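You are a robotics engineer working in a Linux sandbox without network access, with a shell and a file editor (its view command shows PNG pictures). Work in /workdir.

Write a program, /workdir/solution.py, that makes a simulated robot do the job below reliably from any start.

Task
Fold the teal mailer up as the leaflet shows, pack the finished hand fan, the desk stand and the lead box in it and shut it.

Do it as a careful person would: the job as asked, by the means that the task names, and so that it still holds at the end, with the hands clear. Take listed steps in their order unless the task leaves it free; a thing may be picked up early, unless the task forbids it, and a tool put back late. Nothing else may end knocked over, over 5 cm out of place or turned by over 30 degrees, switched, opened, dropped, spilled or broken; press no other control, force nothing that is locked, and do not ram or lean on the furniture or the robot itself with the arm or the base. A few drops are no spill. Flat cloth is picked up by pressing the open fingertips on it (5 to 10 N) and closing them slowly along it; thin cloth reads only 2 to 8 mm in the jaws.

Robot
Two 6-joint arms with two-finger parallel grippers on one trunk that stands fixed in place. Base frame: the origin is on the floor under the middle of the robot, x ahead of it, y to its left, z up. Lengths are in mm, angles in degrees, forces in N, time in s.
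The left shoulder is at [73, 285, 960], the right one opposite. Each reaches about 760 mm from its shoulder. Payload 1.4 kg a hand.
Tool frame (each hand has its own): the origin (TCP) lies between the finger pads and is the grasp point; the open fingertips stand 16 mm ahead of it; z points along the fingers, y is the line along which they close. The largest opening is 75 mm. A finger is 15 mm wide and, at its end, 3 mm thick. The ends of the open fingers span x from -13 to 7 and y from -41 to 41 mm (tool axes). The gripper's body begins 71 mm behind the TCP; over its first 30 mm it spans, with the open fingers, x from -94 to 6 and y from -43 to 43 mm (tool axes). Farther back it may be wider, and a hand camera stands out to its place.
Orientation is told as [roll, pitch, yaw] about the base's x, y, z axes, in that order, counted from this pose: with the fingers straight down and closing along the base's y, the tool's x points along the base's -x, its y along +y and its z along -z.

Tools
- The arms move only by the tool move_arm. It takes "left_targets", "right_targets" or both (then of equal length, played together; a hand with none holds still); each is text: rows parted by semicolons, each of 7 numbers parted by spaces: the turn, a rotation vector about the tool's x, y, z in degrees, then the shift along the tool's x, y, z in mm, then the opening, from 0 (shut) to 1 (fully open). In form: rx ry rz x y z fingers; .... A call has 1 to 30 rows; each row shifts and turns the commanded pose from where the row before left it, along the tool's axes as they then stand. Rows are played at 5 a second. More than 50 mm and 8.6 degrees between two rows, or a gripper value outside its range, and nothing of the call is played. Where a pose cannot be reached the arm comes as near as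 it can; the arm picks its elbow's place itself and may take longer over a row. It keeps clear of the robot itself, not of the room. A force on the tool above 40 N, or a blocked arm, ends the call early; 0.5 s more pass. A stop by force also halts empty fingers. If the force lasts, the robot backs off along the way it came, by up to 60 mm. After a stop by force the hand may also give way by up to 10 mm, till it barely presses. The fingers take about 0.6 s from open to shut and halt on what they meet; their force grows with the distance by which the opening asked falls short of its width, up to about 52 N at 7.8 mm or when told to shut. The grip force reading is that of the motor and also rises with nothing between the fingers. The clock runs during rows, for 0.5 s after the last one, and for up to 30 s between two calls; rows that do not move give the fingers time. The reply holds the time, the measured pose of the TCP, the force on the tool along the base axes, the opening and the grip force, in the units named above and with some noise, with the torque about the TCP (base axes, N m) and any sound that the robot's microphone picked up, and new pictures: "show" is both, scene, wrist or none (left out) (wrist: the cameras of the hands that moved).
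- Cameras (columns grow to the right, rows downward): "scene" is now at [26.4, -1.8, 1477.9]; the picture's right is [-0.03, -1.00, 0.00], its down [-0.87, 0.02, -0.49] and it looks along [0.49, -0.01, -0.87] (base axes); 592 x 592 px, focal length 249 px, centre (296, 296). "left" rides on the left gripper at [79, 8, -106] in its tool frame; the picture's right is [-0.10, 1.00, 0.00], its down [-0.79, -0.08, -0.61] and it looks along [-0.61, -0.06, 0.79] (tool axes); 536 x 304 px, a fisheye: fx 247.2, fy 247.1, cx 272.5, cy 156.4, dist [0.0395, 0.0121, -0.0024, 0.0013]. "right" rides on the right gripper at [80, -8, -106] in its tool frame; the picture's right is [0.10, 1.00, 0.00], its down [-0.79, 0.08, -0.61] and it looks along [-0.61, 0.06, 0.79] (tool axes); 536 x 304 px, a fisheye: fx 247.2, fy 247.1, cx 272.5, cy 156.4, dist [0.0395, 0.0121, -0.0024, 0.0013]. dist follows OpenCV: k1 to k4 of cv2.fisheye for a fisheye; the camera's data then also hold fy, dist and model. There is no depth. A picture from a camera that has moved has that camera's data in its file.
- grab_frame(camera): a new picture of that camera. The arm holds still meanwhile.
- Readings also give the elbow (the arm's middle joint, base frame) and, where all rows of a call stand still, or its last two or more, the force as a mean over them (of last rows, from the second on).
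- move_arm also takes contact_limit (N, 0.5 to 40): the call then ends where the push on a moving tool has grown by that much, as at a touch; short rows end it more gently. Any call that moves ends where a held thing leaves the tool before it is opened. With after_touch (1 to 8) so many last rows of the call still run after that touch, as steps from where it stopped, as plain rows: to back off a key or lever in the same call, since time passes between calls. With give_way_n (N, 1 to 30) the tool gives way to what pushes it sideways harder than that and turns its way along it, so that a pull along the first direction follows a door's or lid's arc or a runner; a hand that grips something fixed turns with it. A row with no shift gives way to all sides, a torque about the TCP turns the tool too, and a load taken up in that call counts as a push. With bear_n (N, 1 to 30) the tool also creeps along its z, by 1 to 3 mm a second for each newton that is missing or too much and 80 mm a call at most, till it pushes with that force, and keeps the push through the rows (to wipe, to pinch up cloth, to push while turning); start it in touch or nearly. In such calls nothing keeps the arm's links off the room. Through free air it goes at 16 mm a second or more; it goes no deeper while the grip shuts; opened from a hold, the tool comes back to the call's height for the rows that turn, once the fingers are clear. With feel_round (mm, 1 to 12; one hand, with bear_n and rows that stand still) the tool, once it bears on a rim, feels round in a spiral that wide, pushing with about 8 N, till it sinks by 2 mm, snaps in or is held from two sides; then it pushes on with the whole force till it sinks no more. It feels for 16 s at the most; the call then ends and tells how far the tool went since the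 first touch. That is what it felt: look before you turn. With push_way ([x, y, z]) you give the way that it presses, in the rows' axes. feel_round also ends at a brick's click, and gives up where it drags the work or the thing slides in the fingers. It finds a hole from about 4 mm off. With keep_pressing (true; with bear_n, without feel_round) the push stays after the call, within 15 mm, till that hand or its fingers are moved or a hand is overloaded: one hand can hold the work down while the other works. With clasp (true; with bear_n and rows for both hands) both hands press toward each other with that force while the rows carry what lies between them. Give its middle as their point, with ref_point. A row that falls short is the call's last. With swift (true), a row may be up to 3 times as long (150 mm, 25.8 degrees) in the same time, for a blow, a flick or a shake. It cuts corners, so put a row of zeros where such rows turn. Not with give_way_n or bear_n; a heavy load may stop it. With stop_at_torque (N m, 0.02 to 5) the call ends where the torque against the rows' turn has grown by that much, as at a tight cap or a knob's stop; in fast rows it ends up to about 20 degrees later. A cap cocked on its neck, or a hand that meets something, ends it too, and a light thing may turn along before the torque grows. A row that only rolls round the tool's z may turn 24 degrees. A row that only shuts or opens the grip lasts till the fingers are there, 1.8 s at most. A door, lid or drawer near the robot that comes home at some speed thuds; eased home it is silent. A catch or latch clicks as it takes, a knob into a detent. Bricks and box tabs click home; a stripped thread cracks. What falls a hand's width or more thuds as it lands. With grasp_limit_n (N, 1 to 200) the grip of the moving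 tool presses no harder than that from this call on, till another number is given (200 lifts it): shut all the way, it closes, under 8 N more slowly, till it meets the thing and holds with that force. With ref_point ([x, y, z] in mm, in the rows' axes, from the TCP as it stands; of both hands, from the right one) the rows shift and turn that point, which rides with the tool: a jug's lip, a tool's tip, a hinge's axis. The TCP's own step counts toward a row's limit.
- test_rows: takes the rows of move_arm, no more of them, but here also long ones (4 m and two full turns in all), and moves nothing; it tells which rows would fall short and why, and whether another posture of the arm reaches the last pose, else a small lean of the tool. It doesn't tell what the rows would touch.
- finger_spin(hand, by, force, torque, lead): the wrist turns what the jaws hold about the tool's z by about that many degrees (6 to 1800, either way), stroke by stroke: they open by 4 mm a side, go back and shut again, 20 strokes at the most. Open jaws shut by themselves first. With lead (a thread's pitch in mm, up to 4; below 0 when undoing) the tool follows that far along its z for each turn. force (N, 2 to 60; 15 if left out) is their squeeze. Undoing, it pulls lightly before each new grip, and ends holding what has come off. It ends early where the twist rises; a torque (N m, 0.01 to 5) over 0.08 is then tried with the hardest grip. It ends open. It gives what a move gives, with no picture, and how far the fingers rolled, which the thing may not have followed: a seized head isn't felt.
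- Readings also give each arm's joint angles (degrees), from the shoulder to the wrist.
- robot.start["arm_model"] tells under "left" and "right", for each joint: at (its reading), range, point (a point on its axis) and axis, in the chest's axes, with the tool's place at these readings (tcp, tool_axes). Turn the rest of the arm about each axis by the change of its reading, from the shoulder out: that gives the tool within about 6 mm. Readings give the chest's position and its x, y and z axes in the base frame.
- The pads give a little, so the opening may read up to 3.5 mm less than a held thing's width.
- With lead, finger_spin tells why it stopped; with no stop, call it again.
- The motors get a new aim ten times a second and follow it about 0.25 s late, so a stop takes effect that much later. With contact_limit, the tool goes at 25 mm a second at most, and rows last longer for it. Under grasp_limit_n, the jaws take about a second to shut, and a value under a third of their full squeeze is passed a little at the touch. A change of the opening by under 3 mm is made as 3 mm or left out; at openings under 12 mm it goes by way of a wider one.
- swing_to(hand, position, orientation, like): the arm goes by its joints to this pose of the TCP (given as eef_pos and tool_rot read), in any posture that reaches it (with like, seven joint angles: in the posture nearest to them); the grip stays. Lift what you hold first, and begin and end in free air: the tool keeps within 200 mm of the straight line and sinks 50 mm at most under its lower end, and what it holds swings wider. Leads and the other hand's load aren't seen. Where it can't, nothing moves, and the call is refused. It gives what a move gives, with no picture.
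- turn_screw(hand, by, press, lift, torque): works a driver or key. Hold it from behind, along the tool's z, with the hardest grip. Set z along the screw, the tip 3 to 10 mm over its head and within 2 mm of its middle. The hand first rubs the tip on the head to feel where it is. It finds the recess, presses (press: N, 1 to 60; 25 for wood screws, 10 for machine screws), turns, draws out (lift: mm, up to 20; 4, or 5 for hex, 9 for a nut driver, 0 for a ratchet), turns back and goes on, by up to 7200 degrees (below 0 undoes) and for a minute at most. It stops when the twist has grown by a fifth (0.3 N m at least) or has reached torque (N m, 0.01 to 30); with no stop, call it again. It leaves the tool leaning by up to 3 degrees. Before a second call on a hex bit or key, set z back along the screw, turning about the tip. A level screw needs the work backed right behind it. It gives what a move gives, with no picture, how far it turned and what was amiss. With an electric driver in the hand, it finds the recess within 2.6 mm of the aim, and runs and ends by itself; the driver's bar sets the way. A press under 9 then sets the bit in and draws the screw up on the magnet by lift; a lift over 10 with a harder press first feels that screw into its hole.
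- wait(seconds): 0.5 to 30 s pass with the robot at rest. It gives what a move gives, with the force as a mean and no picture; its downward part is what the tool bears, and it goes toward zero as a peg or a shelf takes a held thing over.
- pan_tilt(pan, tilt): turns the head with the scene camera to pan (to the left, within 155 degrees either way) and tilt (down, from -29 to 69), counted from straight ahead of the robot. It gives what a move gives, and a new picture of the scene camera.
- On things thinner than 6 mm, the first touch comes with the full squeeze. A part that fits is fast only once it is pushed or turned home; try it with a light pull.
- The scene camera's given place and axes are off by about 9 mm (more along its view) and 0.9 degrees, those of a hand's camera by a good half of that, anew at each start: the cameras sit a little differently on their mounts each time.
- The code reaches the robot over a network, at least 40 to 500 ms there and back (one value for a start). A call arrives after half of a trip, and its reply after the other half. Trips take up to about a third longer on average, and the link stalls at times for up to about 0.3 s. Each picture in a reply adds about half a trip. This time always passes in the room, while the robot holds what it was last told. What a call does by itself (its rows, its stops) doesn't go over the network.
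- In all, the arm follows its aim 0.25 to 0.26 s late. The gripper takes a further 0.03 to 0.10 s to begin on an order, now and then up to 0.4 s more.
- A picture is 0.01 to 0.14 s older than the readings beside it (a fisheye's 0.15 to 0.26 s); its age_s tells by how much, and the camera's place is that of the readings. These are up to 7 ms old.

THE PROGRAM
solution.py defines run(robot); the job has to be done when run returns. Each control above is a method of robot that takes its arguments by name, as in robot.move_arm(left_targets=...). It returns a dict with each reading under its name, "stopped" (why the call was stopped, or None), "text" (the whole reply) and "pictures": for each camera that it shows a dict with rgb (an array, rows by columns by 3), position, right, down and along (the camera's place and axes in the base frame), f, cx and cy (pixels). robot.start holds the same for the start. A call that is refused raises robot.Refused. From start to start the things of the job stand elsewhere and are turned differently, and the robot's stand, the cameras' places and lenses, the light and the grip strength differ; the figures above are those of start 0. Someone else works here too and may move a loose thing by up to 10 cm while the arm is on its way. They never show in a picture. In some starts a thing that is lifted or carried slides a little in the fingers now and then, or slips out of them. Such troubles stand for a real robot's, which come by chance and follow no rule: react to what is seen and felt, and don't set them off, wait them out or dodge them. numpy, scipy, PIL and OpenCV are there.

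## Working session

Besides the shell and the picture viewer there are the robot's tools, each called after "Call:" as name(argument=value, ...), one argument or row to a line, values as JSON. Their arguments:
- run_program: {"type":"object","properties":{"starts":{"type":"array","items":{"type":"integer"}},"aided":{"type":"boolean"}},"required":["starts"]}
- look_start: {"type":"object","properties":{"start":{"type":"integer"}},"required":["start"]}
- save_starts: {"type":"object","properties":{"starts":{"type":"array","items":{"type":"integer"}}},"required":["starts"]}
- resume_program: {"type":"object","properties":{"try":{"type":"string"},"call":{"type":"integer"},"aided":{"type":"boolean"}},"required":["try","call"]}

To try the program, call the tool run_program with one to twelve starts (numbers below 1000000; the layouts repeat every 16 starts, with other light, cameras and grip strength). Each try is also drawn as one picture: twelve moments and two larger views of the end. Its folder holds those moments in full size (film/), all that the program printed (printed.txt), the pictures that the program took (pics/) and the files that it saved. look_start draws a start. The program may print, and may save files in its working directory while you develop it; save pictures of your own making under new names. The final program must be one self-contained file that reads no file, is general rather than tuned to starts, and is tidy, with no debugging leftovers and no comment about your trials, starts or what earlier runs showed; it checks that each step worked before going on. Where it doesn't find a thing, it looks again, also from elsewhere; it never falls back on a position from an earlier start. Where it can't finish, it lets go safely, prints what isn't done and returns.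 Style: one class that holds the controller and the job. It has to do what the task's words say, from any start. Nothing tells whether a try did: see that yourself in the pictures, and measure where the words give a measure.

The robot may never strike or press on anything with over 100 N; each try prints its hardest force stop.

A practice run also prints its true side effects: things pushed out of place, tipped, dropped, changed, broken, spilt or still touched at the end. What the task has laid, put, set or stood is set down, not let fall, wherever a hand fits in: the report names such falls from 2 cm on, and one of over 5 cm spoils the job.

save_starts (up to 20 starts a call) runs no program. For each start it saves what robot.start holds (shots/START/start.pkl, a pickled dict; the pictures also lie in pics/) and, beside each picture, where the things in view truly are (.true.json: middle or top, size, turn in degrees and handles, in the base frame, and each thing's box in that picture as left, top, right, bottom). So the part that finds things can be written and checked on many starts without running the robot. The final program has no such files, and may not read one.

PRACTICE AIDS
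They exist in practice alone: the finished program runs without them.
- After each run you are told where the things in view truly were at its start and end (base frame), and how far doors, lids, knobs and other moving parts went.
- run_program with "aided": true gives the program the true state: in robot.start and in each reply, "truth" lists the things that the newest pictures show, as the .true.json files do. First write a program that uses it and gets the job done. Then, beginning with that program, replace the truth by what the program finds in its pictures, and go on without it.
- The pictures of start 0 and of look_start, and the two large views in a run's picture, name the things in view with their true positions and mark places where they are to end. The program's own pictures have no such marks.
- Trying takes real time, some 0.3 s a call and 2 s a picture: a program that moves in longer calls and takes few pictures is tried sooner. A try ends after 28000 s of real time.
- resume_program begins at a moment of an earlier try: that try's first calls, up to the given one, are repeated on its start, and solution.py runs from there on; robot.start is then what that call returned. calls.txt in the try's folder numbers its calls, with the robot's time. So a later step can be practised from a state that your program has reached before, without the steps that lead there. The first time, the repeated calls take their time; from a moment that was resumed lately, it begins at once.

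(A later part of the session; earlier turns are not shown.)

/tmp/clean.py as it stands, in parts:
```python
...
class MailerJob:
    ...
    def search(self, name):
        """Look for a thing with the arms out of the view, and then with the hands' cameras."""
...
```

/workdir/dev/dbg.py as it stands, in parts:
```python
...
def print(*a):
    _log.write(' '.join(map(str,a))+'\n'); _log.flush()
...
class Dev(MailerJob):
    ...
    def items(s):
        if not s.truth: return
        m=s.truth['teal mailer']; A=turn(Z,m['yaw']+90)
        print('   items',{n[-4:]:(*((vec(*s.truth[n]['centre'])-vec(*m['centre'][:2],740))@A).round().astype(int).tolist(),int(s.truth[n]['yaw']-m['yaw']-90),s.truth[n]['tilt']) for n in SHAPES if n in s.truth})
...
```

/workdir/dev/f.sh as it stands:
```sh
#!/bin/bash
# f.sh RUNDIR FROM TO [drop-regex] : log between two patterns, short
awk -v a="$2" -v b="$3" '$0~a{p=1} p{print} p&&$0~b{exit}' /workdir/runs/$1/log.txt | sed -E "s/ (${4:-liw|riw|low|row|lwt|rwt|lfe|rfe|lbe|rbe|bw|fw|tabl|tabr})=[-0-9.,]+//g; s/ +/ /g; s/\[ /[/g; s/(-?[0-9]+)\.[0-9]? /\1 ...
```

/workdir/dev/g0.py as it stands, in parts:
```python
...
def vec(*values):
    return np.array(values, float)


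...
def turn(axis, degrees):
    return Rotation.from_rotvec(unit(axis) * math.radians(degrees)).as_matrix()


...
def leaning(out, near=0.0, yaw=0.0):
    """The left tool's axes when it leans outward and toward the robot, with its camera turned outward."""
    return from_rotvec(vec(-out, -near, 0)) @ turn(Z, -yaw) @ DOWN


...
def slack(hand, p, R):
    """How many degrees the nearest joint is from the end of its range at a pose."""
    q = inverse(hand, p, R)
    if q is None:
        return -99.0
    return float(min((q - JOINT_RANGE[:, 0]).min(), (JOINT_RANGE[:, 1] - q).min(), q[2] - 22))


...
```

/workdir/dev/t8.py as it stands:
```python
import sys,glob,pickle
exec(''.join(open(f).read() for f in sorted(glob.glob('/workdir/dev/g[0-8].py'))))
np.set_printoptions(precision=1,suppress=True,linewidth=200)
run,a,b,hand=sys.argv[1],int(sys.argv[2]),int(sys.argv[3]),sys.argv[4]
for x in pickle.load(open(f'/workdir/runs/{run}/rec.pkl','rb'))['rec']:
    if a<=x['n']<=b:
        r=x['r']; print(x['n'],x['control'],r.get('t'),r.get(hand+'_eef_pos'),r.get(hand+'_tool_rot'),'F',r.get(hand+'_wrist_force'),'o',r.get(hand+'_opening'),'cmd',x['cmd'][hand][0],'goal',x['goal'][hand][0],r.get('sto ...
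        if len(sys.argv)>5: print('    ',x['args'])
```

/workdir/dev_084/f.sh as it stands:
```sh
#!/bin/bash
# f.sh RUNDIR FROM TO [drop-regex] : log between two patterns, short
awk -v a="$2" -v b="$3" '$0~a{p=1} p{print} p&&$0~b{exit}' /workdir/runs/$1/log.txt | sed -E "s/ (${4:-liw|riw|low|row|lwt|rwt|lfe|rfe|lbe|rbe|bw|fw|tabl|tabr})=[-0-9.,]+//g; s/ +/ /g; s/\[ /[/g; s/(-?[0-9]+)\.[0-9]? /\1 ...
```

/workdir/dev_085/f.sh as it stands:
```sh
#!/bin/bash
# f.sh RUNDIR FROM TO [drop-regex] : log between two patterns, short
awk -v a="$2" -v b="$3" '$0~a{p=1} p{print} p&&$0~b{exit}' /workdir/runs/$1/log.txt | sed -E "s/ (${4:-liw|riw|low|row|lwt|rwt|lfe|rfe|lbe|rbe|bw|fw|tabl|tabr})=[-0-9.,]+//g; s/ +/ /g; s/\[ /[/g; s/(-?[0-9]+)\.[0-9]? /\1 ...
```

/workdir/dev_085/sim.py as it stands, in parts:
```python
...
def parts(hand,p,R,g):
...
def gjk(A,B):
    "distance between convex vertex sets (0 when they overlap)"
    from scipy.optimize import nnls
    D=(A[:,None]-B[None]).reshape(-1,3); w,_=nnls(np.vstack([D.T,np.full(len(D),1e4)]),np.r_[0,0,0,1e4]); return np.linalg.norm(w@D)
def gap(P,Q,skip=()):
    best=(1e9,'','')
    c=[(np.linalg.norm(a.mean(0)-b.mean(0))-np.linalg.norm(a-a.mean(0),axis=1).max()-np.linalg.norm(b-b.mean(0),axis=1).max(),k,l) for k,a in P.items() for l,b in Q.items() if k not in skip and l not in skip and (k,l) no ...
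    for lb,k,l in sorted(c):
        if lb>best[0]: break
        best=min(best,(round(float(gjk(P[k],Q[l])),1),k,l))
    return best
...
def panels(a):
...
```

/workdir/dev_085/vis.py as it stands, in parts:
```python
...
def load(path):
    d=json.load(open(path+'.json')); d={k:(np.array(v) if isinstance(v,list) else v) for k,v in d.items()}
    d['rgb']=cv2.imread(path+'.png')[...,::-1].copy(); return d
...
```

```bash
cd /workdir; for s in 17 19 28; do W=175 dev/f.sh 086_start$s "MARK wings in" "MARK shut"; done; grep -h "out of reach" runs/086_start2[13568]/log.txt runs/086_start17/log.txt| cut -c1-140; grep -B2 -A2 "at 40 N" runs/086_start16/log.txt runs/086_start20/log.txt -h | cut -c1-150
```

```text
== MARK wings in call 441 t 958.8
 locate[445] d= [0 -0 ] -0 q 0.64 0.04 | box 409 -23 4 0 lwing=85 l=29 rwing=85 tf=67 
 locate[445] d= [0 -1] 0 q 0.83 0.04 lid=29+0 flap=67-0 | box 409 -23 4 0 lwing=85 l=29 rwing=85 tf=67 
[445] side view: l [-7 217 111] e=[-0 0 -3] F=[0 0 1] o=75.0
[447] A: l [-35 0 151] e=[-1 0 -2] F=[0 0 2] o=54.1
[452] 47 [113 48] [76 -5 35] [0 -1 -1 -1 2 -0]: l [-39 3 111 ] e=[-1 3 -1] F=[-5 2 1] o=51.5
[456] 53 [106 50] [73 -5 35] [0 -1 -0 -0 -1 -0]: l [-34 -3 103] e=[7 -3 2] F=[-2 3 1] o=51.5
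 # 459 left hand out of reach, row 1 (row 1: the arm would meet the other arm; short by 5 mm and 2 degrees)
[459] 60 [106 57] [72 -4 35] [1 -0 -0 -0 -1 0]: l [-37 -4 92] e=[-0 -0 0] F=[-3 2 3] o=51.4
 # 460 left hand out of reach, row 1 (row 1: the arm would meet the other arm; short by 21 mm and 7 degrees)
 # 461 left hand out of reach, row 1 (row 1: the arm would meet the other arm; short by 16 mm and 8 degrees)
 # 462 left hand out of reach, row 1 (row 1: the arm would meet the other arm; short by 6 mm and 5 degrees)
[462] 66 [111 58] [72 -4 36] [1 -0 -0 -0 -1 0]: l [-43 -0 90] e=[0 -0 -0] F=[-3 2 4] o=51.4
 # 463 left hand out of reach, row 1 (row 1: the arm would meet the other arm; short by 20 mm and 7 degrees)
 # 464 left hand out of reach, row 1 (row 1: the arm would meet the other arm; short by 7 mm and 5 degrees)
 # 465 left hand out of reach, row 1 (row 1: the arm would meet the other arm; short by 5 mm and 6 degrees)
 # 466 left hand out of reach, row 1 (row 1: the arm would meet the other arm; short by 4 mm and 7 degrees)
[466] 72 [110 58] [72 -4 36] [1 -0 -0 -0 -1 0]: l [-43 -0 90] e=[-0 0 -0] F=[-3 1 4 ] o=51.4
[468] off: l [-20 129 206] e=[0 -0 -3] F=[2 -1 1 ] o=54.1
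 locate[472] d= [-0 0] 0 q 0.65 0.05 | box 410 -20 2 0 lwing=88 l=41 rwing=88 tf=72 
 locate[472] d= [-0 0] 1 q 0.82 0.04 lid=41-4 flap=72+1 | box 410 -20 2 0 lwing=88 l=41 rwing=88 tf=72 
[472] side view: l [-15 211 114 ] e=[-1 1 -1 ] F=[-0 -0 0] o=75.0
[474] A: l [-35 0 152] e=[-1 0 -1] F=[0 0 1] o=54.1
[478] 47 [111 47] [74 -5 36] [0 -1 0 -0 2 0]: l [-37 1 111] e=[0 1 -0] F=[-3 -0 -0] o=51.4
[482] 53 [110 53] [74 -5 37 ] [0 -0 -0 -2 -1 0]: l [-39 -0 100] e=[2 -0 -0] F=[-4 5 2] o=51.4
[486] 60 [112 58] [72 -5 37] [0 -1 0 1 0 0]: l [-44 -5 92] e=[0 -5 3] F=[-2 -2 5] o=51.5
[490] 66 [111 66] [72 -4 38 ] [1 -0 0 0 -1 0]: l [-45 2 76] e=[1 2 -1 ] F=[-3 0 6] o=51.7
[492] 72 [112 70] [72 -4 38] [1 -0 0 -0 -1 0]: l [-47 2 67] e=[0 2 2] F=[-3 3 3] o=51.5
[493] turned: l [8 -1 91] e=[10 -1 4] F=[-0 1 4] o=72.2
[495] pressed: l [0 1 67] e=[6 1 -0] F=[-0 -1 13] o=74.9
[497] off: l [-17 127 206] e=[1 -2 -3] F=[1 -2 1] o=54.1
 locate[501] d= [-0 -1] 0 q 0.19 0.03 | box 411 -21 3 0 lwing=89 l=91 rwing=89 tf=89 
 locate[501] d= [-2 -1] 0 q 0.51 0.03 lid=91-1 flap=89+1 | box 411 -21 3 0 lwing=89 l=91 rwing=89 tf=89 
[501] side view: l [-8 218 112] e=[1 0 -2] F=[0 -1 2] o=75.0
== MARK shut call 501 t 1065.8
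== MARK wings in call 403 t 718.3
 locate[407] d= [0 -1] -0 q 0.66 0.05 | box 415 -21 6 0 lwing=86 l=30 rwing=86 tf=66 
 locate[407] d= [2 -1] 0 q 0 0.06 lid=30-4 flap=66+8 | box 415 -21 6 0 lwing=86 l=30 rwing=86 tf=66 
[407] side view: l [-9 216 113] e=[-0 0 -1] F=[0 0 1] o=75.0
[409] A: l [-37 1 152] e=[-3 1 -1] F=[0 0 1] o=53.9
[414] 47 [113 47] [74 -5 39 ] [-0 -0 -1 -1 2 -0]: l [-38 2 112] e=[-0 2 -0] F=[-5 -0 2] o=51.5
[418] 53 [106 48] [69 -5 39] [0 -0 -1 0 -2 0]: l [-33 -5 107] e=[8 -5 6] F=[-2 3 1] o=51.5
[422] 60 [110 59] [72 -5 40] [1 0 -0 4 -3 0]: l [-43 -4 90 ] e=[2 -4 0] F=[-1 0 4] o=51.8
 # 423 left hand out of reach, row 3 (row 3: the arm would meet the other arm; short by 3 mm and 3 degrees)
[423] 66 [114 64] [72 -5 40] [1 0 -0 4 -3 0]: l [-48 0 80] e=[0 -0 0] F=[0 -2 3] o=51.8
 # 424 left hand out of reach, row 1 (row 1: the arm would meet the other arm; short by 6 mm and 4 degrees)
 # 425 left hand out of reach, row 1 (row 1: the arm would meet the other arm; short by 6 mm and 5 degrees)
[425] 72 [114 64] [72 -5 40] [1 0 -0 4 -3 0]: l [-48 0 80] e=[-0 0 0] F=[1 -2 3] o=51.8
[427] off: l [-20 130 209 ] e=[-0 -0 -1 ] F=[1 -1 0] o=54.2
 locate[431] d= [-0 -0] 0 q 0.63 0.04 | box 419 -19 4 0 lwing=88 l=43 rwing=88 tf=74 
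 locate[431] d= [-2 0] 0 q 0.78 0.05 lid=43-4 flap=74+4 | box 419 -19 4 0 lwing=88 l=43 rwing=88 tf=74 
[431] side view: l [-19 210 113] e=[-1 0 -1] F=[-0 -0 0] o=75.0
[433] A: l [-38 2 149 ] e=[-3 2 -4] F=[0 0 1] o=53.9
[438] 47 [113 48] [74 -4 40 ] [0 -2 0 -2 2 -0]: l [-39 3 110] e=[-1 3 -1] F=[-4 -0 2] o=51.5
[442] 53 [105 50] [73 -4 40 ] [0 -1 -0 -1 -1 -0 ]: l [-33 -2 103] e=[8 -2 2] F=[-0 -0 2] o=51.5
[446] 60 [106 56] [72 -4 40] [1 -0 0 -0 -3 -0 ]: l [-37 -4 94] e=[7 -4 5] F=[0 1 6] o=51.5
[447] 66 [113 66] [72 -4 40] [1 -0 0 -0 -3 -0 ]: l [-48 1 76] e=[-1 1 -1 ] F=[0 -1 2] o=51.5
[448] 72 [112 71] [73 -4 40] [1 -0 0 -0 -3 -0 ]: l [-47 0 66] e=[-0 0 1] F=[-1 -0 2] o=51.5
[449] turned: l [10 -2 93] e=[12 -2 6] F=[0 1 4] o=72.2
[451] pressed: l [1 0 67] e=[7 0 -0] F=[0 -1 11] o=75.0
[453] off: l [-22 127 209] e=[-0 -2 -0] F=[2 -2 0] o=53.9
 locate[457] d= [-0 -1] 0 q 0.19 0.04 | box 418 -19 3 0 lwing=89 l=91 rwing=89 tf=89 
 locate[457] d= [-1 0] 0 q 0.49 0.03 lid=91-3 flap=89+1 | box 418 -19 3 0 lwing=89 l=91 rwing=89 tf=89 
[457] side view: l [-15 214 112] e=[-2 -0 -2] F=[0 0 1] o=75.0
== MARK shut call 457 t 794.9
== MARK wings in call 407 t 700.2
 locate[411] d= [0 0] -0 q 0.63 0.06 | box 414 -34 4 0 lwing=86 l=31 rwing=86 tf=67 
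 locate[411] d= [0 -1] 0 q 0.78 0.04 lid=31-4 flap=67+1 | box 414 -34 4 0 lwing=86 l=31 rwing=86 tf=67 
[411] side view: l [-7 217 111] e=[-1 0 -3] F=[0 0 1] o=75.0
[413] A: l [-39 3 151] e=[-4 3 -2] F=[-0 0 2] o=54.0
[418] 47 [112 47] [73 -8 38] [-0 -0 -1 -1 1 -0]: l [-38 4 112] e=[-0 4 -0] F=[-6 2 0] o=51.6
[422] 53 [105 51] [69 -8 39] [1 -1 -0 0 -3 0]: l [-34 -2 101] e=[7 -2 0] F=[-1 2 1] o=51.8
 # 423 left hand out of reach, row 2 (row 2: the arm would meet the other arm; short by 3 mm and 2 degrees)
[423] 60 [108 55] [71 -8 38] [1 -1 -0 0 -3 0]: l [-39 1 96] e=[0 -0 0] F=[2 -1 2] o=51.6
 # 424 left hand out of reach, row 1 (row 1: the arm would meet the other arm; short by 1 mm and 3 degrees)
 # 425 left hand out of reach, row 1 (row 1: the arm would meet the other arm; short by 5 mm and 5 degrees)
 # 426 left hand out of reach, row 1 (row 1: the arm would meet the other arm; short by 12 mm and 7 degrees)
[426] 66 [106 55] [72 -8 38] [1 -1 -0 0 -3 0]: l [-37 1 96] e=[-0 0 0] F=[1 -2 1] o=51.4
 # 427 left hand out of reach, row 2 (row 2: the arm would meet the other arm; short by 6 mm and 2 degrees)
 # 428 left hand out of reach, row 1 (row 1: the arm would meet the other arm; short by 12 mm and 5 degrees)
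 # 429 left hand out of reach, row 1 (row 1: the arm would meet the other arm; short by 18 mm and 7 degrees)
 # 430 left hand out of reach, row 1 (row 1: the arm would meet the other arm; short by 12 mm and 5 degrees)
[430] 72 [106 55] [73 -8 38] [1 -1 -0 0 -3 0]: l [-37 1 95] e=[-0 0 0] F=[1 -2 1] o=51.4
[432] off: l [-9 129 212] e=[1 -0 2] F=[1 -0 1 ] o=54.1
 locate[436] d= [-0 -0 ] 0 q 0.63 0.07 | box 396 -23 4 0 lwing=87 l=38 rwing=87 tf=78 
 locate[436] d= [-2 0] 0 q 0.76 0.05 lid=38-6 flap=78+4 | box 396 -23 4 0 lwing=87 l=38 rwing=87 tf=78 
[436] side view: l [0 201 118] e=[-1 1 3] F=[0 -0 1 ] o=75.0
[438] A: l [-36 3 154] e=[-2 3 0] F=[0 0 2] o=54.0
[443] 47 [111 47] [73 -6 36] [0 -1 0 -2 0 0]: l [-36 2 111] e=[0 2 -0] F=[-2 1 0] o=51.3
[447] 53 [106 51] [72 -6 37] [1 -0 0 -1 -1 0]: l [-35 -3 102] e=[7 -3 1] F=[-0 2 1] o=51.4
[448] 60 [111 57] [72 -6 37] [1 -0 0 -1 -1 0]: l [-43 -0 92] e=[2 -0 3 ] F=[0 -1 2] o=51.4
[452] 66 [108 63] [72 -5 37] [1 0 1 0 -2 1 ]: l [-41 -4 82 ] e=[5 -4 4] F=[-0 1 3] o=51.8
[454] 72 [111 70] [72 -5 38] [1 0 1 0 -1 1]: l [-46 -0 68] e=[0 -0 3] F=[-0 -0 3] o=51.4
[455] turned: l [9 -1 96] e=[12 -1 10] F=[-1 2 3] o=72.1
[457] pressed: l [0 2 67] e=[6 2 -1] F=[0 -0 9] o=75.0
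[459] off: l [-14 128 214] e=[2 -1 4] F=[1 -1 0] o=54.0
 locate[463] d= [0 -0] 0 q 0.14 0.04 | box 392 -23 4 0 lwing=89 l=91 rwing=89 tf=89 
 locate[463] d= [-3 -0 ] -0 q 0.46 0.03 lid=91-3 flap=89+1 | box 392 -23 4 0 lwing=89 l=91 rwing=89 tf=89 
[463] side view: l [-12 215 120] e=[-1 0 5] F=[-1 -0 1 ] o=75.0
== MARK shut call 463 t 777.2
  # 157 right hand out of reach, row 3 (row 3: the arm would meet the robot's body; short by 3.0 mm and 0.0 degrees)
  # 187 right hand out of reach, row 3 (row 3: the arm would meet the robot's body; short by 6.0 mm and 1.0 degrees)
  # 178 right hand out of reach, row 2 (row 2: the arm would meet the robot's body; short by 8.0 mm and 1.0 degrees)
  # 418 left hand out of reach, row 1 (row 1: the arm would meet the other arm; short by 6.0 mm and 0.0 degrees)
  # 419 left hand out of reach, row 1 (row 1: the arm would meet the other arm; short by 3.0 mm and 3.0 degrees)
  # 420 left hand out of reach, row 1 (row 1: the arm would meet the other arm; short by 8.0 mm and 5.0 degrees)
  # 181 right hand out of reach, row 6 (row 6: the arm would meet the robot's body; short by 4.0 mm and 2.0 degrees)
  # 182 right hand out of reach, row 1 (row 1: the arm would meet the robot's body; short by 5.0 mm and 1.0 degrees)
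  # 183 right hand out of reach, row 1 (row 1: the arm would meet the robot's body; short by 13.0 mm and 2.0 degrees)
  # 184 right hand out of reach, row 1 (row 1: the arm would meet the robot's body; short by 26.0 mm and 4.0 degrees)
  # 185 right hand out of reach, row 1 (row 1: the arm would meet the robot's body; short by 38.0 mm and 6.0 degrees)
  # 423 left hand out of reach, row 2 (row 2: the arm would meet the other arm; short by 3.0 mm and 2.0 degrees)
  # 424 left hand out of reach, row 1 (row 1: the arm would meet the other arm; short by 1.0 mm and 3.0 degrees)
  # 425 left hand out of reach, row 1 (row 1: the arm would meet the other arm; short by 5.0 mm and 5.0 degrees)
  # 426 left hand out of reach, row 1 (row 1: the arm would meet the other arm; short by 12.0 mm and 7.0 degrees)
  # 427 left hand out of reach, row 2 (row 2: the arm would meet the other arm; short by 6.0 mm and 2.0 degrees)
  # 428 left hand out of reach, row 1 (row 1: the arm would meet the other arm; short by 12.0 mm and 5.0 degrees)
  # 429 left hand out of reach, row 1 (row 1: the arm would meet the other arm; short by 18.0 mm and 7.0 degrees)
  # 430 left hand out of reach, row 1 (row 1: the arm would meet the other arm; short by 12.0 mm and 5.0 degrees)
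  # 459 left hand out of reach, row 1 (row 1: the arm would meet the other arm; short by 5.0 mm and 2.0 degrees)
  # 460 left hand out of reach, row 1 (row 1: the arm would meet the other arm; short by 21.0 mm and 7.0 degrees)
  # 461 left hand out of reach, row 1 (row 1: the arm would meet the other arm; short by 16.0 mm and 8.0 degrees)
  # 462 left hand out of reach, row 1 (row 1: the arm would meet the other arm; short by 6.0 mm and 5.0 degrees)
  # 463 left hand out of reach, row 1 (row 1: the arm would meet the other arm; short by 20.0 mm and 7.0 degrees)
  # 464 left hand out of reach, row 1 (row 1: the arm would meet the other arm; short by 7.0 mm and 5.0 degrees)
  # 465 left hand out of reach, row 1 (row 1: the arm would meet the other arm; short by 5.0 mm and 6.0 degrees)
  # 466 left hand out of reach, row 1 (row 1: the arm would meet the other arm; short by 4.0 mm and 7.0 degrees)
[222] closing: l [-27.7 110.2  21.8] e=[-5.7  2.2 -2.2] r=0.9 F=[ 1.1 -1.5  2.6] o=16.8
[223] squeezed: l [-27.8 112.5  22. ] e=[-5.8  2.5 -2. ] r=0.9 F=[ 2.5 -2.   3.1] o=8.4
  # 225 heard: click, click stopped in row 2 (left hand):  at 40 N ; 
[226] pressed 13 2: l [-25.2 112.1  11.6] e=[ 1.6 -1.  -0.4] r=0.7 F=[ 0.6  0.  -0.6] o=9.0
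[227] relaxed: l [-25.1 112.1  11.6] e=[0.1 0.  0. ] r=0.0 F=[-0.1 -1.4 -0.4] o=8.4
--
[71] shut: l [213.  280.3   9.3] e=[3.6 1.8 2.3] r=0.9 F=[-5.5  0.5  1.1] o=41.8
  seat[75] hand fan [ 8.7 -0.3 -1.4] q 0.65 0.03 d= [-1.8  0.9  0.8] tilt 1
  # 78 stopped in row 2 (left hand):  at 40 N ; 
  spot[80] hand fan left [523.1 394.9 -88.8] d= [ 1.2 -0.7] 0.2 q 0.66 0.04
[80] aside: l [177.5 353.6   4.3] e=[-1.4 -0.1  1.6] r=0.7 F=[0.6 0.2 0.8] o=66.7
```

```bash
cd /workdir; python3 dev/t8.py 086_start20 75 79 left 1 | cut -c1-300; grep -B3 "aside hand fan" -A1 runs/086_start20/log.txt | grep aside; W=175 dev/f.sh 086_start26 "pinch:" "MARK back wall" xx; cat > /tmp/e.py <<'E'
import sys,re; sys.path.insert(0,'/workdir/dev')
exec(open('/workdir/dev/sim.py').read())
for d in sorted(glob.glob('/workdir/runs/08[456]_start*')):
    log=open(d+'/log.txt').read()
    ns=[int(n) for n in re.findall(r'# (\d+) left hand out of reach.*other arm',log)]
    if not ns: continue
    R=pickle.load(open(d+'/rec.pkl','rb'))['rec']
    for n in ns[:1]+ns[-1:]:
        x=R[n-1]; L=parts('left',*x['cmd']['left'],.69); Q=parts('right',*x['cmd']['right'],0)
        best=sorted((round(float(gjk(a,b))),k,l) for k,a in L.items() for l,b in Q.items() if np.linalg.norm(a.mean(0)-b.mean(0))<250)[:4]
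        print(d[-11:],n,best)
E
python3 /tmp/e.py
```

```text
75 grab_frame None None None F None o None cmd [531.4 394.4 807.7] goal [524.  396.8 804.8] None
     {'camera': 'left'}
76 move_arm 108.2 [521.4, 383.5, 762.2] [-3.7, -11.8, -91.8] F [0.4, 0.5, -0.4] o 41.8 cmd [520.8 378.  753.9] goal [524.  388.1 774.4] None
     {'left_targets': '2.584 -0.995 -2.753 -5.353 -7.573 32.051 0.000; 0.372 -0.526 -0.076 -0.454 -0.772 13.687 0.000; -0.026 -0.446 0.001 -0.761 0.410 10.388 0.000'}
77 move_arm 109.6 [523.2, 383.7, 759.2] [-3.1, -11.3, -91.7] F [0.0, 0.6, 7.9] o 41.8 cmd [517.2 377.4 736. ] goal [524.  388.1 761.4] None
     {'left_targets': '0.161 -0.046 -0.020 0.807 -0.560 4.467 0.000; 0.161 -0.046 -0.020 0.806 -0.567 4.463 0.000; 0.160 -0.046 -0.020 0.805 -0.573 4.460 0.000; 0.160 -0.046 -0.020 0.804 -0.580 4.456 0.000'}
78 move_arm 110.6 [525.0, 384.1, 755.3] [-2.7, -11.3, -91.7] F [-0.3, 0.3, -0.4] o 66.7 cmd [525.  384.1 755.3] goal [524.  399.9 841.2] stopped in row 2 (left hand): the force on the tool passed its limit at 40 N (the readings are from after the stop); the commanded pose is now the measured one
     {'left_targets': '-1.696 0.439 3.377 -0.585 11.105 -11.100 0.933; -0.000 0.000 -0.000 0.000 0.000 0.000 0.933; 0.000 0.000 0.000 0.000 0.000 0.000 0.933; -0.162 0.071 -0.371 -0.468 -2.355 -24.162 1.000; -0.162 0.071 -0.371 -0.423 -2.289 -24.169 1.000; 0.022 0.127 0.003 -1.179 -1.611 -20.053 1.0
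79 wait 111.7 [524.9, 383.9, 755.4] [-2.8, -11.3, -91.8] F [0.6, 0.2, 0.8] o 66.7 cmd [525.  384.1 755.3] goal [526.4 386.9 758.4] None
     {'seconds': 0.5}
aside hand fan (0, -10, 0) [550.3 308.4 740. ] [524. 396. 740.] -90
[147] pinch: r [203 -121 26] e=[-2 -6 4] F=[-3 -5 4] o=2.1
 locate[150] d= [3 0] -0 q 0.95 0.05 | box 394 112 0 0 rwing=56 
[156] bw 64: r [117 -127 131] e=[3 -4 -3] F=[1 -0 -1] o=2.1
 locate[159] d= [1 0] -0 q 0.92 0.03 back=20-2 lid=2+2 right_wing=31-1 | box 396 110 0 0 bw=20 rwing=31 
[162] wing again: r [192 -111 55] e=[3 2 0] F=[5 1 0] o=2.1
[163] bw 48 at 53 -2.0: r [153 -111 113] e=[1 2 4] F=[4 1 -1] o=2.1
[164] bw 72 at 74 -2.0: r [106 -115 134] e=[2 -0 0] F=[3 -0 -1] o=2.1
[165] bw 90 at 89 -1.5: r [67 -117 142] e=[4 -1 2] F=[3 -1 0] o=2.1
[166] held: r [64 -117 142] e=[1 -1 2] F=[4 -1 0] o=2.1
[167] back: r [154 -116 110] e=[2 -2 1 ] F=[-2 0 1] o=2.1
 locate[169] d= [2 0] -0 q 0.92 0.03 back=20+14 lid=3-1 right_wing=16+5 | box 388 107 -2 0 l=3 rwing=16 
 locate[171] d= [2 0] -0 q 0.92 0.03 back=35-1 lid=3+0 right_wing=16+4 | box 388 107 -2 0 bw=35 l=3 rwing=16 
[176] wing again: r [157 -115 79] e=[1 -0 7] F=[-1 -0 3 ] o=2.1
[177] bw 68 at 72 -1.4: r [104 -118 114] e=[-1 -2 -1] F=[4 -0 -1] o=2.1
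[178] bw 92 at 91 -0.9: r [62 -120 121] e=[3 -3 -2] F=[4 -0 2] o=2.1
[179] bw 116 at 114 0.1: r [12 -117 117] e=[1 -1 5] F=[0 -4 6] o=2.1
[180] bw 140 at 141 -0.5: r [-43 -114 83] e=[-14 2 1] F=[-4 -5 14] o=2.1
 # 181 right hand out of reach, row 6 (row 6: the arm would meet the robot's body; short by 4 mm and 2 degrees)
[181] bw 158 at 153 1.6: r [-57 -113 61] e=[0 0 -0] F=[-4 -3 13] o=2.1
 # 182 right hand out of reach, row 1 (row 1: the arm would meet the robot's body; short by 5 mm and 1 degrees)
 # 183 right hand out of reach, row 1 (row 1: the arm would meet the robot's body; short by 13 mm and 2 degrees)
 # 184 right hand out of reach, row 1 (row 1: the arm would meet the robot's body; short by 26 mm and 4 degrees)
 # 185 right hand out of reach, row 1 (row 1: the arm would meet the robot's body; short by 38 mm and 6 degrees)
[186] held: r [-61 -114 56] e=[-0 -0 -1] F=[-0 -2 8] o=2.1
[187] back: r [60 -111 136] e=[-3 5 12] F=[-2 -2 3] o=2.1
 locate[188] d= [3 0] 0 q 0.92 0.05 back=35+49 lid=4+4 | box 381 109 747 -5 3 lbe=-11 lfe=3 low=3 l=4 rbe=-11 rwing=-4 
== MARK back wall call 188 t 334.5
084_start10 544 [(12, 'm5', 'l4'), (13, 'f+', 'plate'), (14, 'm5', 'fore'), (17, 'f+root', 'plate')]
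084_start10 549 [(6, 'f+root', 'l4'), (8, 'f+', 'plate'), (15, 'plate', 'l4'), (17, 'm5', 'fore')]
084_start11 578 [(8, 'f+root', 'plate'), (13, 'f+', 'plate'), (15, 'm5', 'fore'), (17, 'm5', 'l4')]
084_start11 578 [(8, 'f+root', 'plate'), (13, 'f+', 'plate'), (15, 'm5', 'fore'), (17, 'm5', 'l4')]
/084_start9 496 [(6, 'm5', 'fore'), (13, 'f+', 'plate'), (17, 'f+root', 'plate'), (17, 'm5', 'l4')]
/084_start9 528 [(10, 'f+', 'plate'), (11, 'm5', 'fore'), (15, 'f+root', 'plate'), (15, 'm5', 'l4')]
/085_start4 514 [(9, 'm5', 'fore'), (14, 'f+', 'plate'), (14, 'm5', 'l4'), (21, 'f+root', 'plate')]
/085_start4 518 [(10, 'f+', 'plate'), (11, 'f+root', 'plate'), (13, 'm5', 'fore'), (13, 'm5', 'l4')]
086_start17 459 [(36, 'm5', 'elbow'), (42, 'm5', 'fore'), (52, 'f+', 'plate'), (55, 'f+', 'f+')]
086_start17 466 [(36, 'm5', 'elbow'), (43, 'm5', 'fore'), (52, 'f+', 'plate'), (55, 'f+', 'f+')]
086_start19 423 [(33, 'm5', 'elbow'), (38, 'm5', 'fore'), (54, 'f+', 'plate'), (56, 'l4', 'elbow')]
086_start19 425 [(33, 'm5', 'elbow'), (38, 'm5', 'fore'), (54, 'f+', 'plate'), (57, 'f+', 'f+')]
086_start25 418 [(34, 'f+', 'plate'), (34, 'm5', 'elbow'), (41, 'm5', 'fore'), (46, 'f+', 'f+')]
086_start25 420 [(34, 'f+', 'plate'), (34, 'm5', 'elbow'), (41, 'm5', 'fore'), (46, 'f+', 'f+')]
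086_start28 423 [(33, 'm5', 'elbow'), (42, 'm5', 'fore'), (44, 'f+root', 'fore'), (50, 'plate', 'fore')]
086_start28 430 [(37, 'm5', 'elbow'), (44, 'f+root', 'fore'), (46, 'm5', 'fore'), (48, 'f+', 'plate')]
```

```bash
cd /workdir; cat > /tmp/e.py <<'E'
import sys,re; sys.path.insert(0,'/workdir/dev')
exec(open('/workdir/dev/sim.py').read())
cases=[]
for d in sorted(glob.glob('/workdir/runs/08[56]_start*')):
    log=open(d+'/log.txt').read()
    m=re.search(r'\[(\d+)[^\]]*\] A:',log); e=re.search(r'\[(\d+)[^\]]*\] (turned|off):',log)
    if not m: continue
    R=pickle.load(open(d+'/rec.pkl','rb'))['rec']
    for x in R[int(m.group(1)):int(e.group(1))]:
        if x['control']=='move_arm' and 'left_targets' in x['args'] and x['push']['left'].any():
            cases.append((parts('left',*x['cmd']['left'],.69),x['box'],x['cmd']['right'],x['goal']['right']))
print(len(cases)); rng=np.random.default_rng(0); cases=[cases[i] for i in rng.permutation(len(cases))[:70]]
pairs=[('m5','elbow',38),('m5','fore',11),('m5','l4',11),('f+','plate',10),('f+root','plate',10),('f+root','l4',10),('plate','l4',10),('f+root','fore',10),('plate','fore',10),('f+root','f+root',10),('f+root','f-root',10),('f+','f+root',10),('f+','f-root',10)]
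M=vec(1,-1,1)
def trial(lean,y,z=40):
    out=[]
    for L,(org,yaw),cmd,goal in cases:
        A=turn(Z,yaw); R=A@(leaning(*lean)*M*M[:,None]); p=org+A@vec(73,-y,z)-16*R[:,2]
        p=p+cmd[0]-goal[0]; R=cmd[1]@goal[1].T@R
        Q=parts('right',p,R,0)
        out.append(min((round(float(gjk(L[a],Q[b])))-m,a,b) for a,b,m in pairs))
    A=np.eye(3); R=leaning(*lean)*M*M[:,None]; org=vec(415,-20,740); Q=parts('right',org+vec(73,-y,z)-16*R[:,2],R,0)
    B={k:v+org for k,v in panels(dict(bw=90,fw=90,low=90,lwt=90,liw=90,row=90,rwt=90,riw=90,lid=25,tf=67,llw=88,rlw=88)).items()}
    out.sort(); return out[0],out[3],out[7][0],gap({k:v for k,v in Q.items() if k not in('f+','f-')},B),gap({k:Q[k] for k in('f+','f-')},B)[0],round(max(v[:,0].max() for v in Q.values())-415)
for lean,y in (((48,-4,25),6),((54,-9,25),6),((51,-6,25),6),((48,-8,25),6),((48,-4,25),20),((48,-8,25),20),((45,-10,25),15),((50,-7,25),16),((48,-8,35),15),((48,-8,15),15)):
    print(lean,y,trial(lean,y))
E
time python3 /tmp/e.py
```

```text
345
(48, -4, 25) 6 ((-7, 'f+root', 'l4'), (-4, 'f+', 'plate'), -2, (7.5, 'f+root', 'lid'), 0.0, 217)
(54, -9, 25) 6 ((-6, 'm5', 'elbow'), (-4, 'm5', 'elbow'), -1, (10.9, 'f-root', 'lid'), 0.0, 231)
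(51, -6, 25) 6 ((-5, 'm5', 'elbow'), (-2, 'm5', 'elbow'), 0, (8.9, 'f+root', 'lid'), 0.0, 223)
(48, -8, 25) 6 ((-12, 'm5', 'elbow'), (-9, 'm5', 'elbow'), -5, (10.3, 'cam', 'rlw'), 0.0, 229)
(48, -4, 25) 20 ((2, 'f+root', 'plate'), (5, 'f+root', 'plate'), 7, (7.5, 'f+root', 'lid'), 0.0, 217)
(48, -8, 25) 20 ((-3, 'm5', 'elbow'), (-1, 'm5', 'elbow'), 2, (12.2, 'f+root', 'lid'), 0.0, 229)Traceback (most recent call last):
  File "/tmp/e.py", line 26, in <module>
    print(lean,y,trial(lean,y))
                 ~~~~~^^^^^^^^
  File "/tmp/e.py", line 21, in trial
    out.append(min((round(float(gjk(L[a],Q[b])))-m,a,b) for a,b,m in pairs))
               ~~~^^^^^^^^^^^^^^^^^^^^^^^^^^^^^^^^^^^^^^^^^^^^^^^^^^^^^^^^^
  File "/tmp/e.py", line 21, in <genexpr>
    out.append(min((round(float(gjk(L[a],Q[b])))-m,a,b) for a,b,m in pairs))
                                         ~^^^
KeyError: 'elbow'

real	0m8.136s
user	0m6.623s
sys	0m1.340s
```

```bash
cd /workdir; python3 - <<'E'
t=open('/tmp/e.py').read()
t=t.replace("cases.append((parts('left',*x['cmd']['left'],.69),","cases.append((x['cmd']['left'],")
t=t.replace("def trial(lean,y,z=40):","def trial(lean,y,dl,z=40):\n    sl=[]")
t=t.replace("        A=turn(Z,yaw); R=","        T=turn(X,-dl); tip=L[0]+16*L[1][:,2]; sl.append(slack('left',tip-16*(T@L[1])[:,2],T@L[1])); L=parts('left',tip-16*(T@L[1])[:,2],T@L[1],.69)\n        A=turn(Z,yaw); R=")
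t=t.replace("for a,b,m in pairs))","for a,b,m in pairs if a in L and b in Q))")
t=t.replace("out.sort(); return out[0]","out.sort(); return round(min(sl)),round(np.median(sl)),out[0]")
t=t[:t.index("for lean,y in")]+"""for lean,y,dl in (((48,-4,25),6,0),((48,-4,25),6,4),((48,-4,25),6,8),((48,-4,25),12,4),((48,-4,25),12,8),((50,-5,25),12,4),((51,-5,25),12,6),((52,-4,25),12,6)):
    print(lean,y,dl,trial(lean,y,dl))
"""
exec(t)
E
```

```text
345
(48, -4, 25) 6 0 (23, 46, (-7, 'f+root', 'l4'), (-4, 'f+', 'plate'), -2, (7.5, 'f+root', 'lid'), 0.0, 217)
(48, -4, 25) 6 4 (28, 51, (-4, 'f+', 'plate'), (0, 'f+', 'plate'), 1, (7.5, 'f+root', 'lid'), 0.0, 217)
(48, -4, 25) 6 8 (33, 56, (-3, 'f+', 'plate'), (2, 'f+', 'plate'), 4, (7.5, 'f+root', 'lid'), 0.0, 217)
(48, -4, 25) 12 4 (28, 51, (0, 'f+', 'plate'), (5, 'f+', 'plate'), 6, (7.5, 'f+root', 'lid'), 0.0, 217)
(48, -4, 25) 12 8 (33, 56, (2, 'f+', 'plate'), (7, 'f+', 'plate'), 9, (7.5, 'f+root', 'lid'), 0.0, 217)
(50, -5, 25) 12 4 (28, 51, (3, 'f+', 'plate'), (8, 'f+', 'plate'), 10, (8.1, 'f+root', 'lid'), 0.0, 220)
(51, -5, 25) 12 6 (31, 54, (6, 'f+', 'plate'), (10, 'f+root', 'plate'), 12, (7.7, 'f+root', 'lid'), 0.0, 220)
(52, -4, 25) 12 6 (31, 54, (6, 'f+', 'plate'), (11, 'f+root', 'plate'), 13, (6.2, 'f+root', 'lid'), 0.0, 217)
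```

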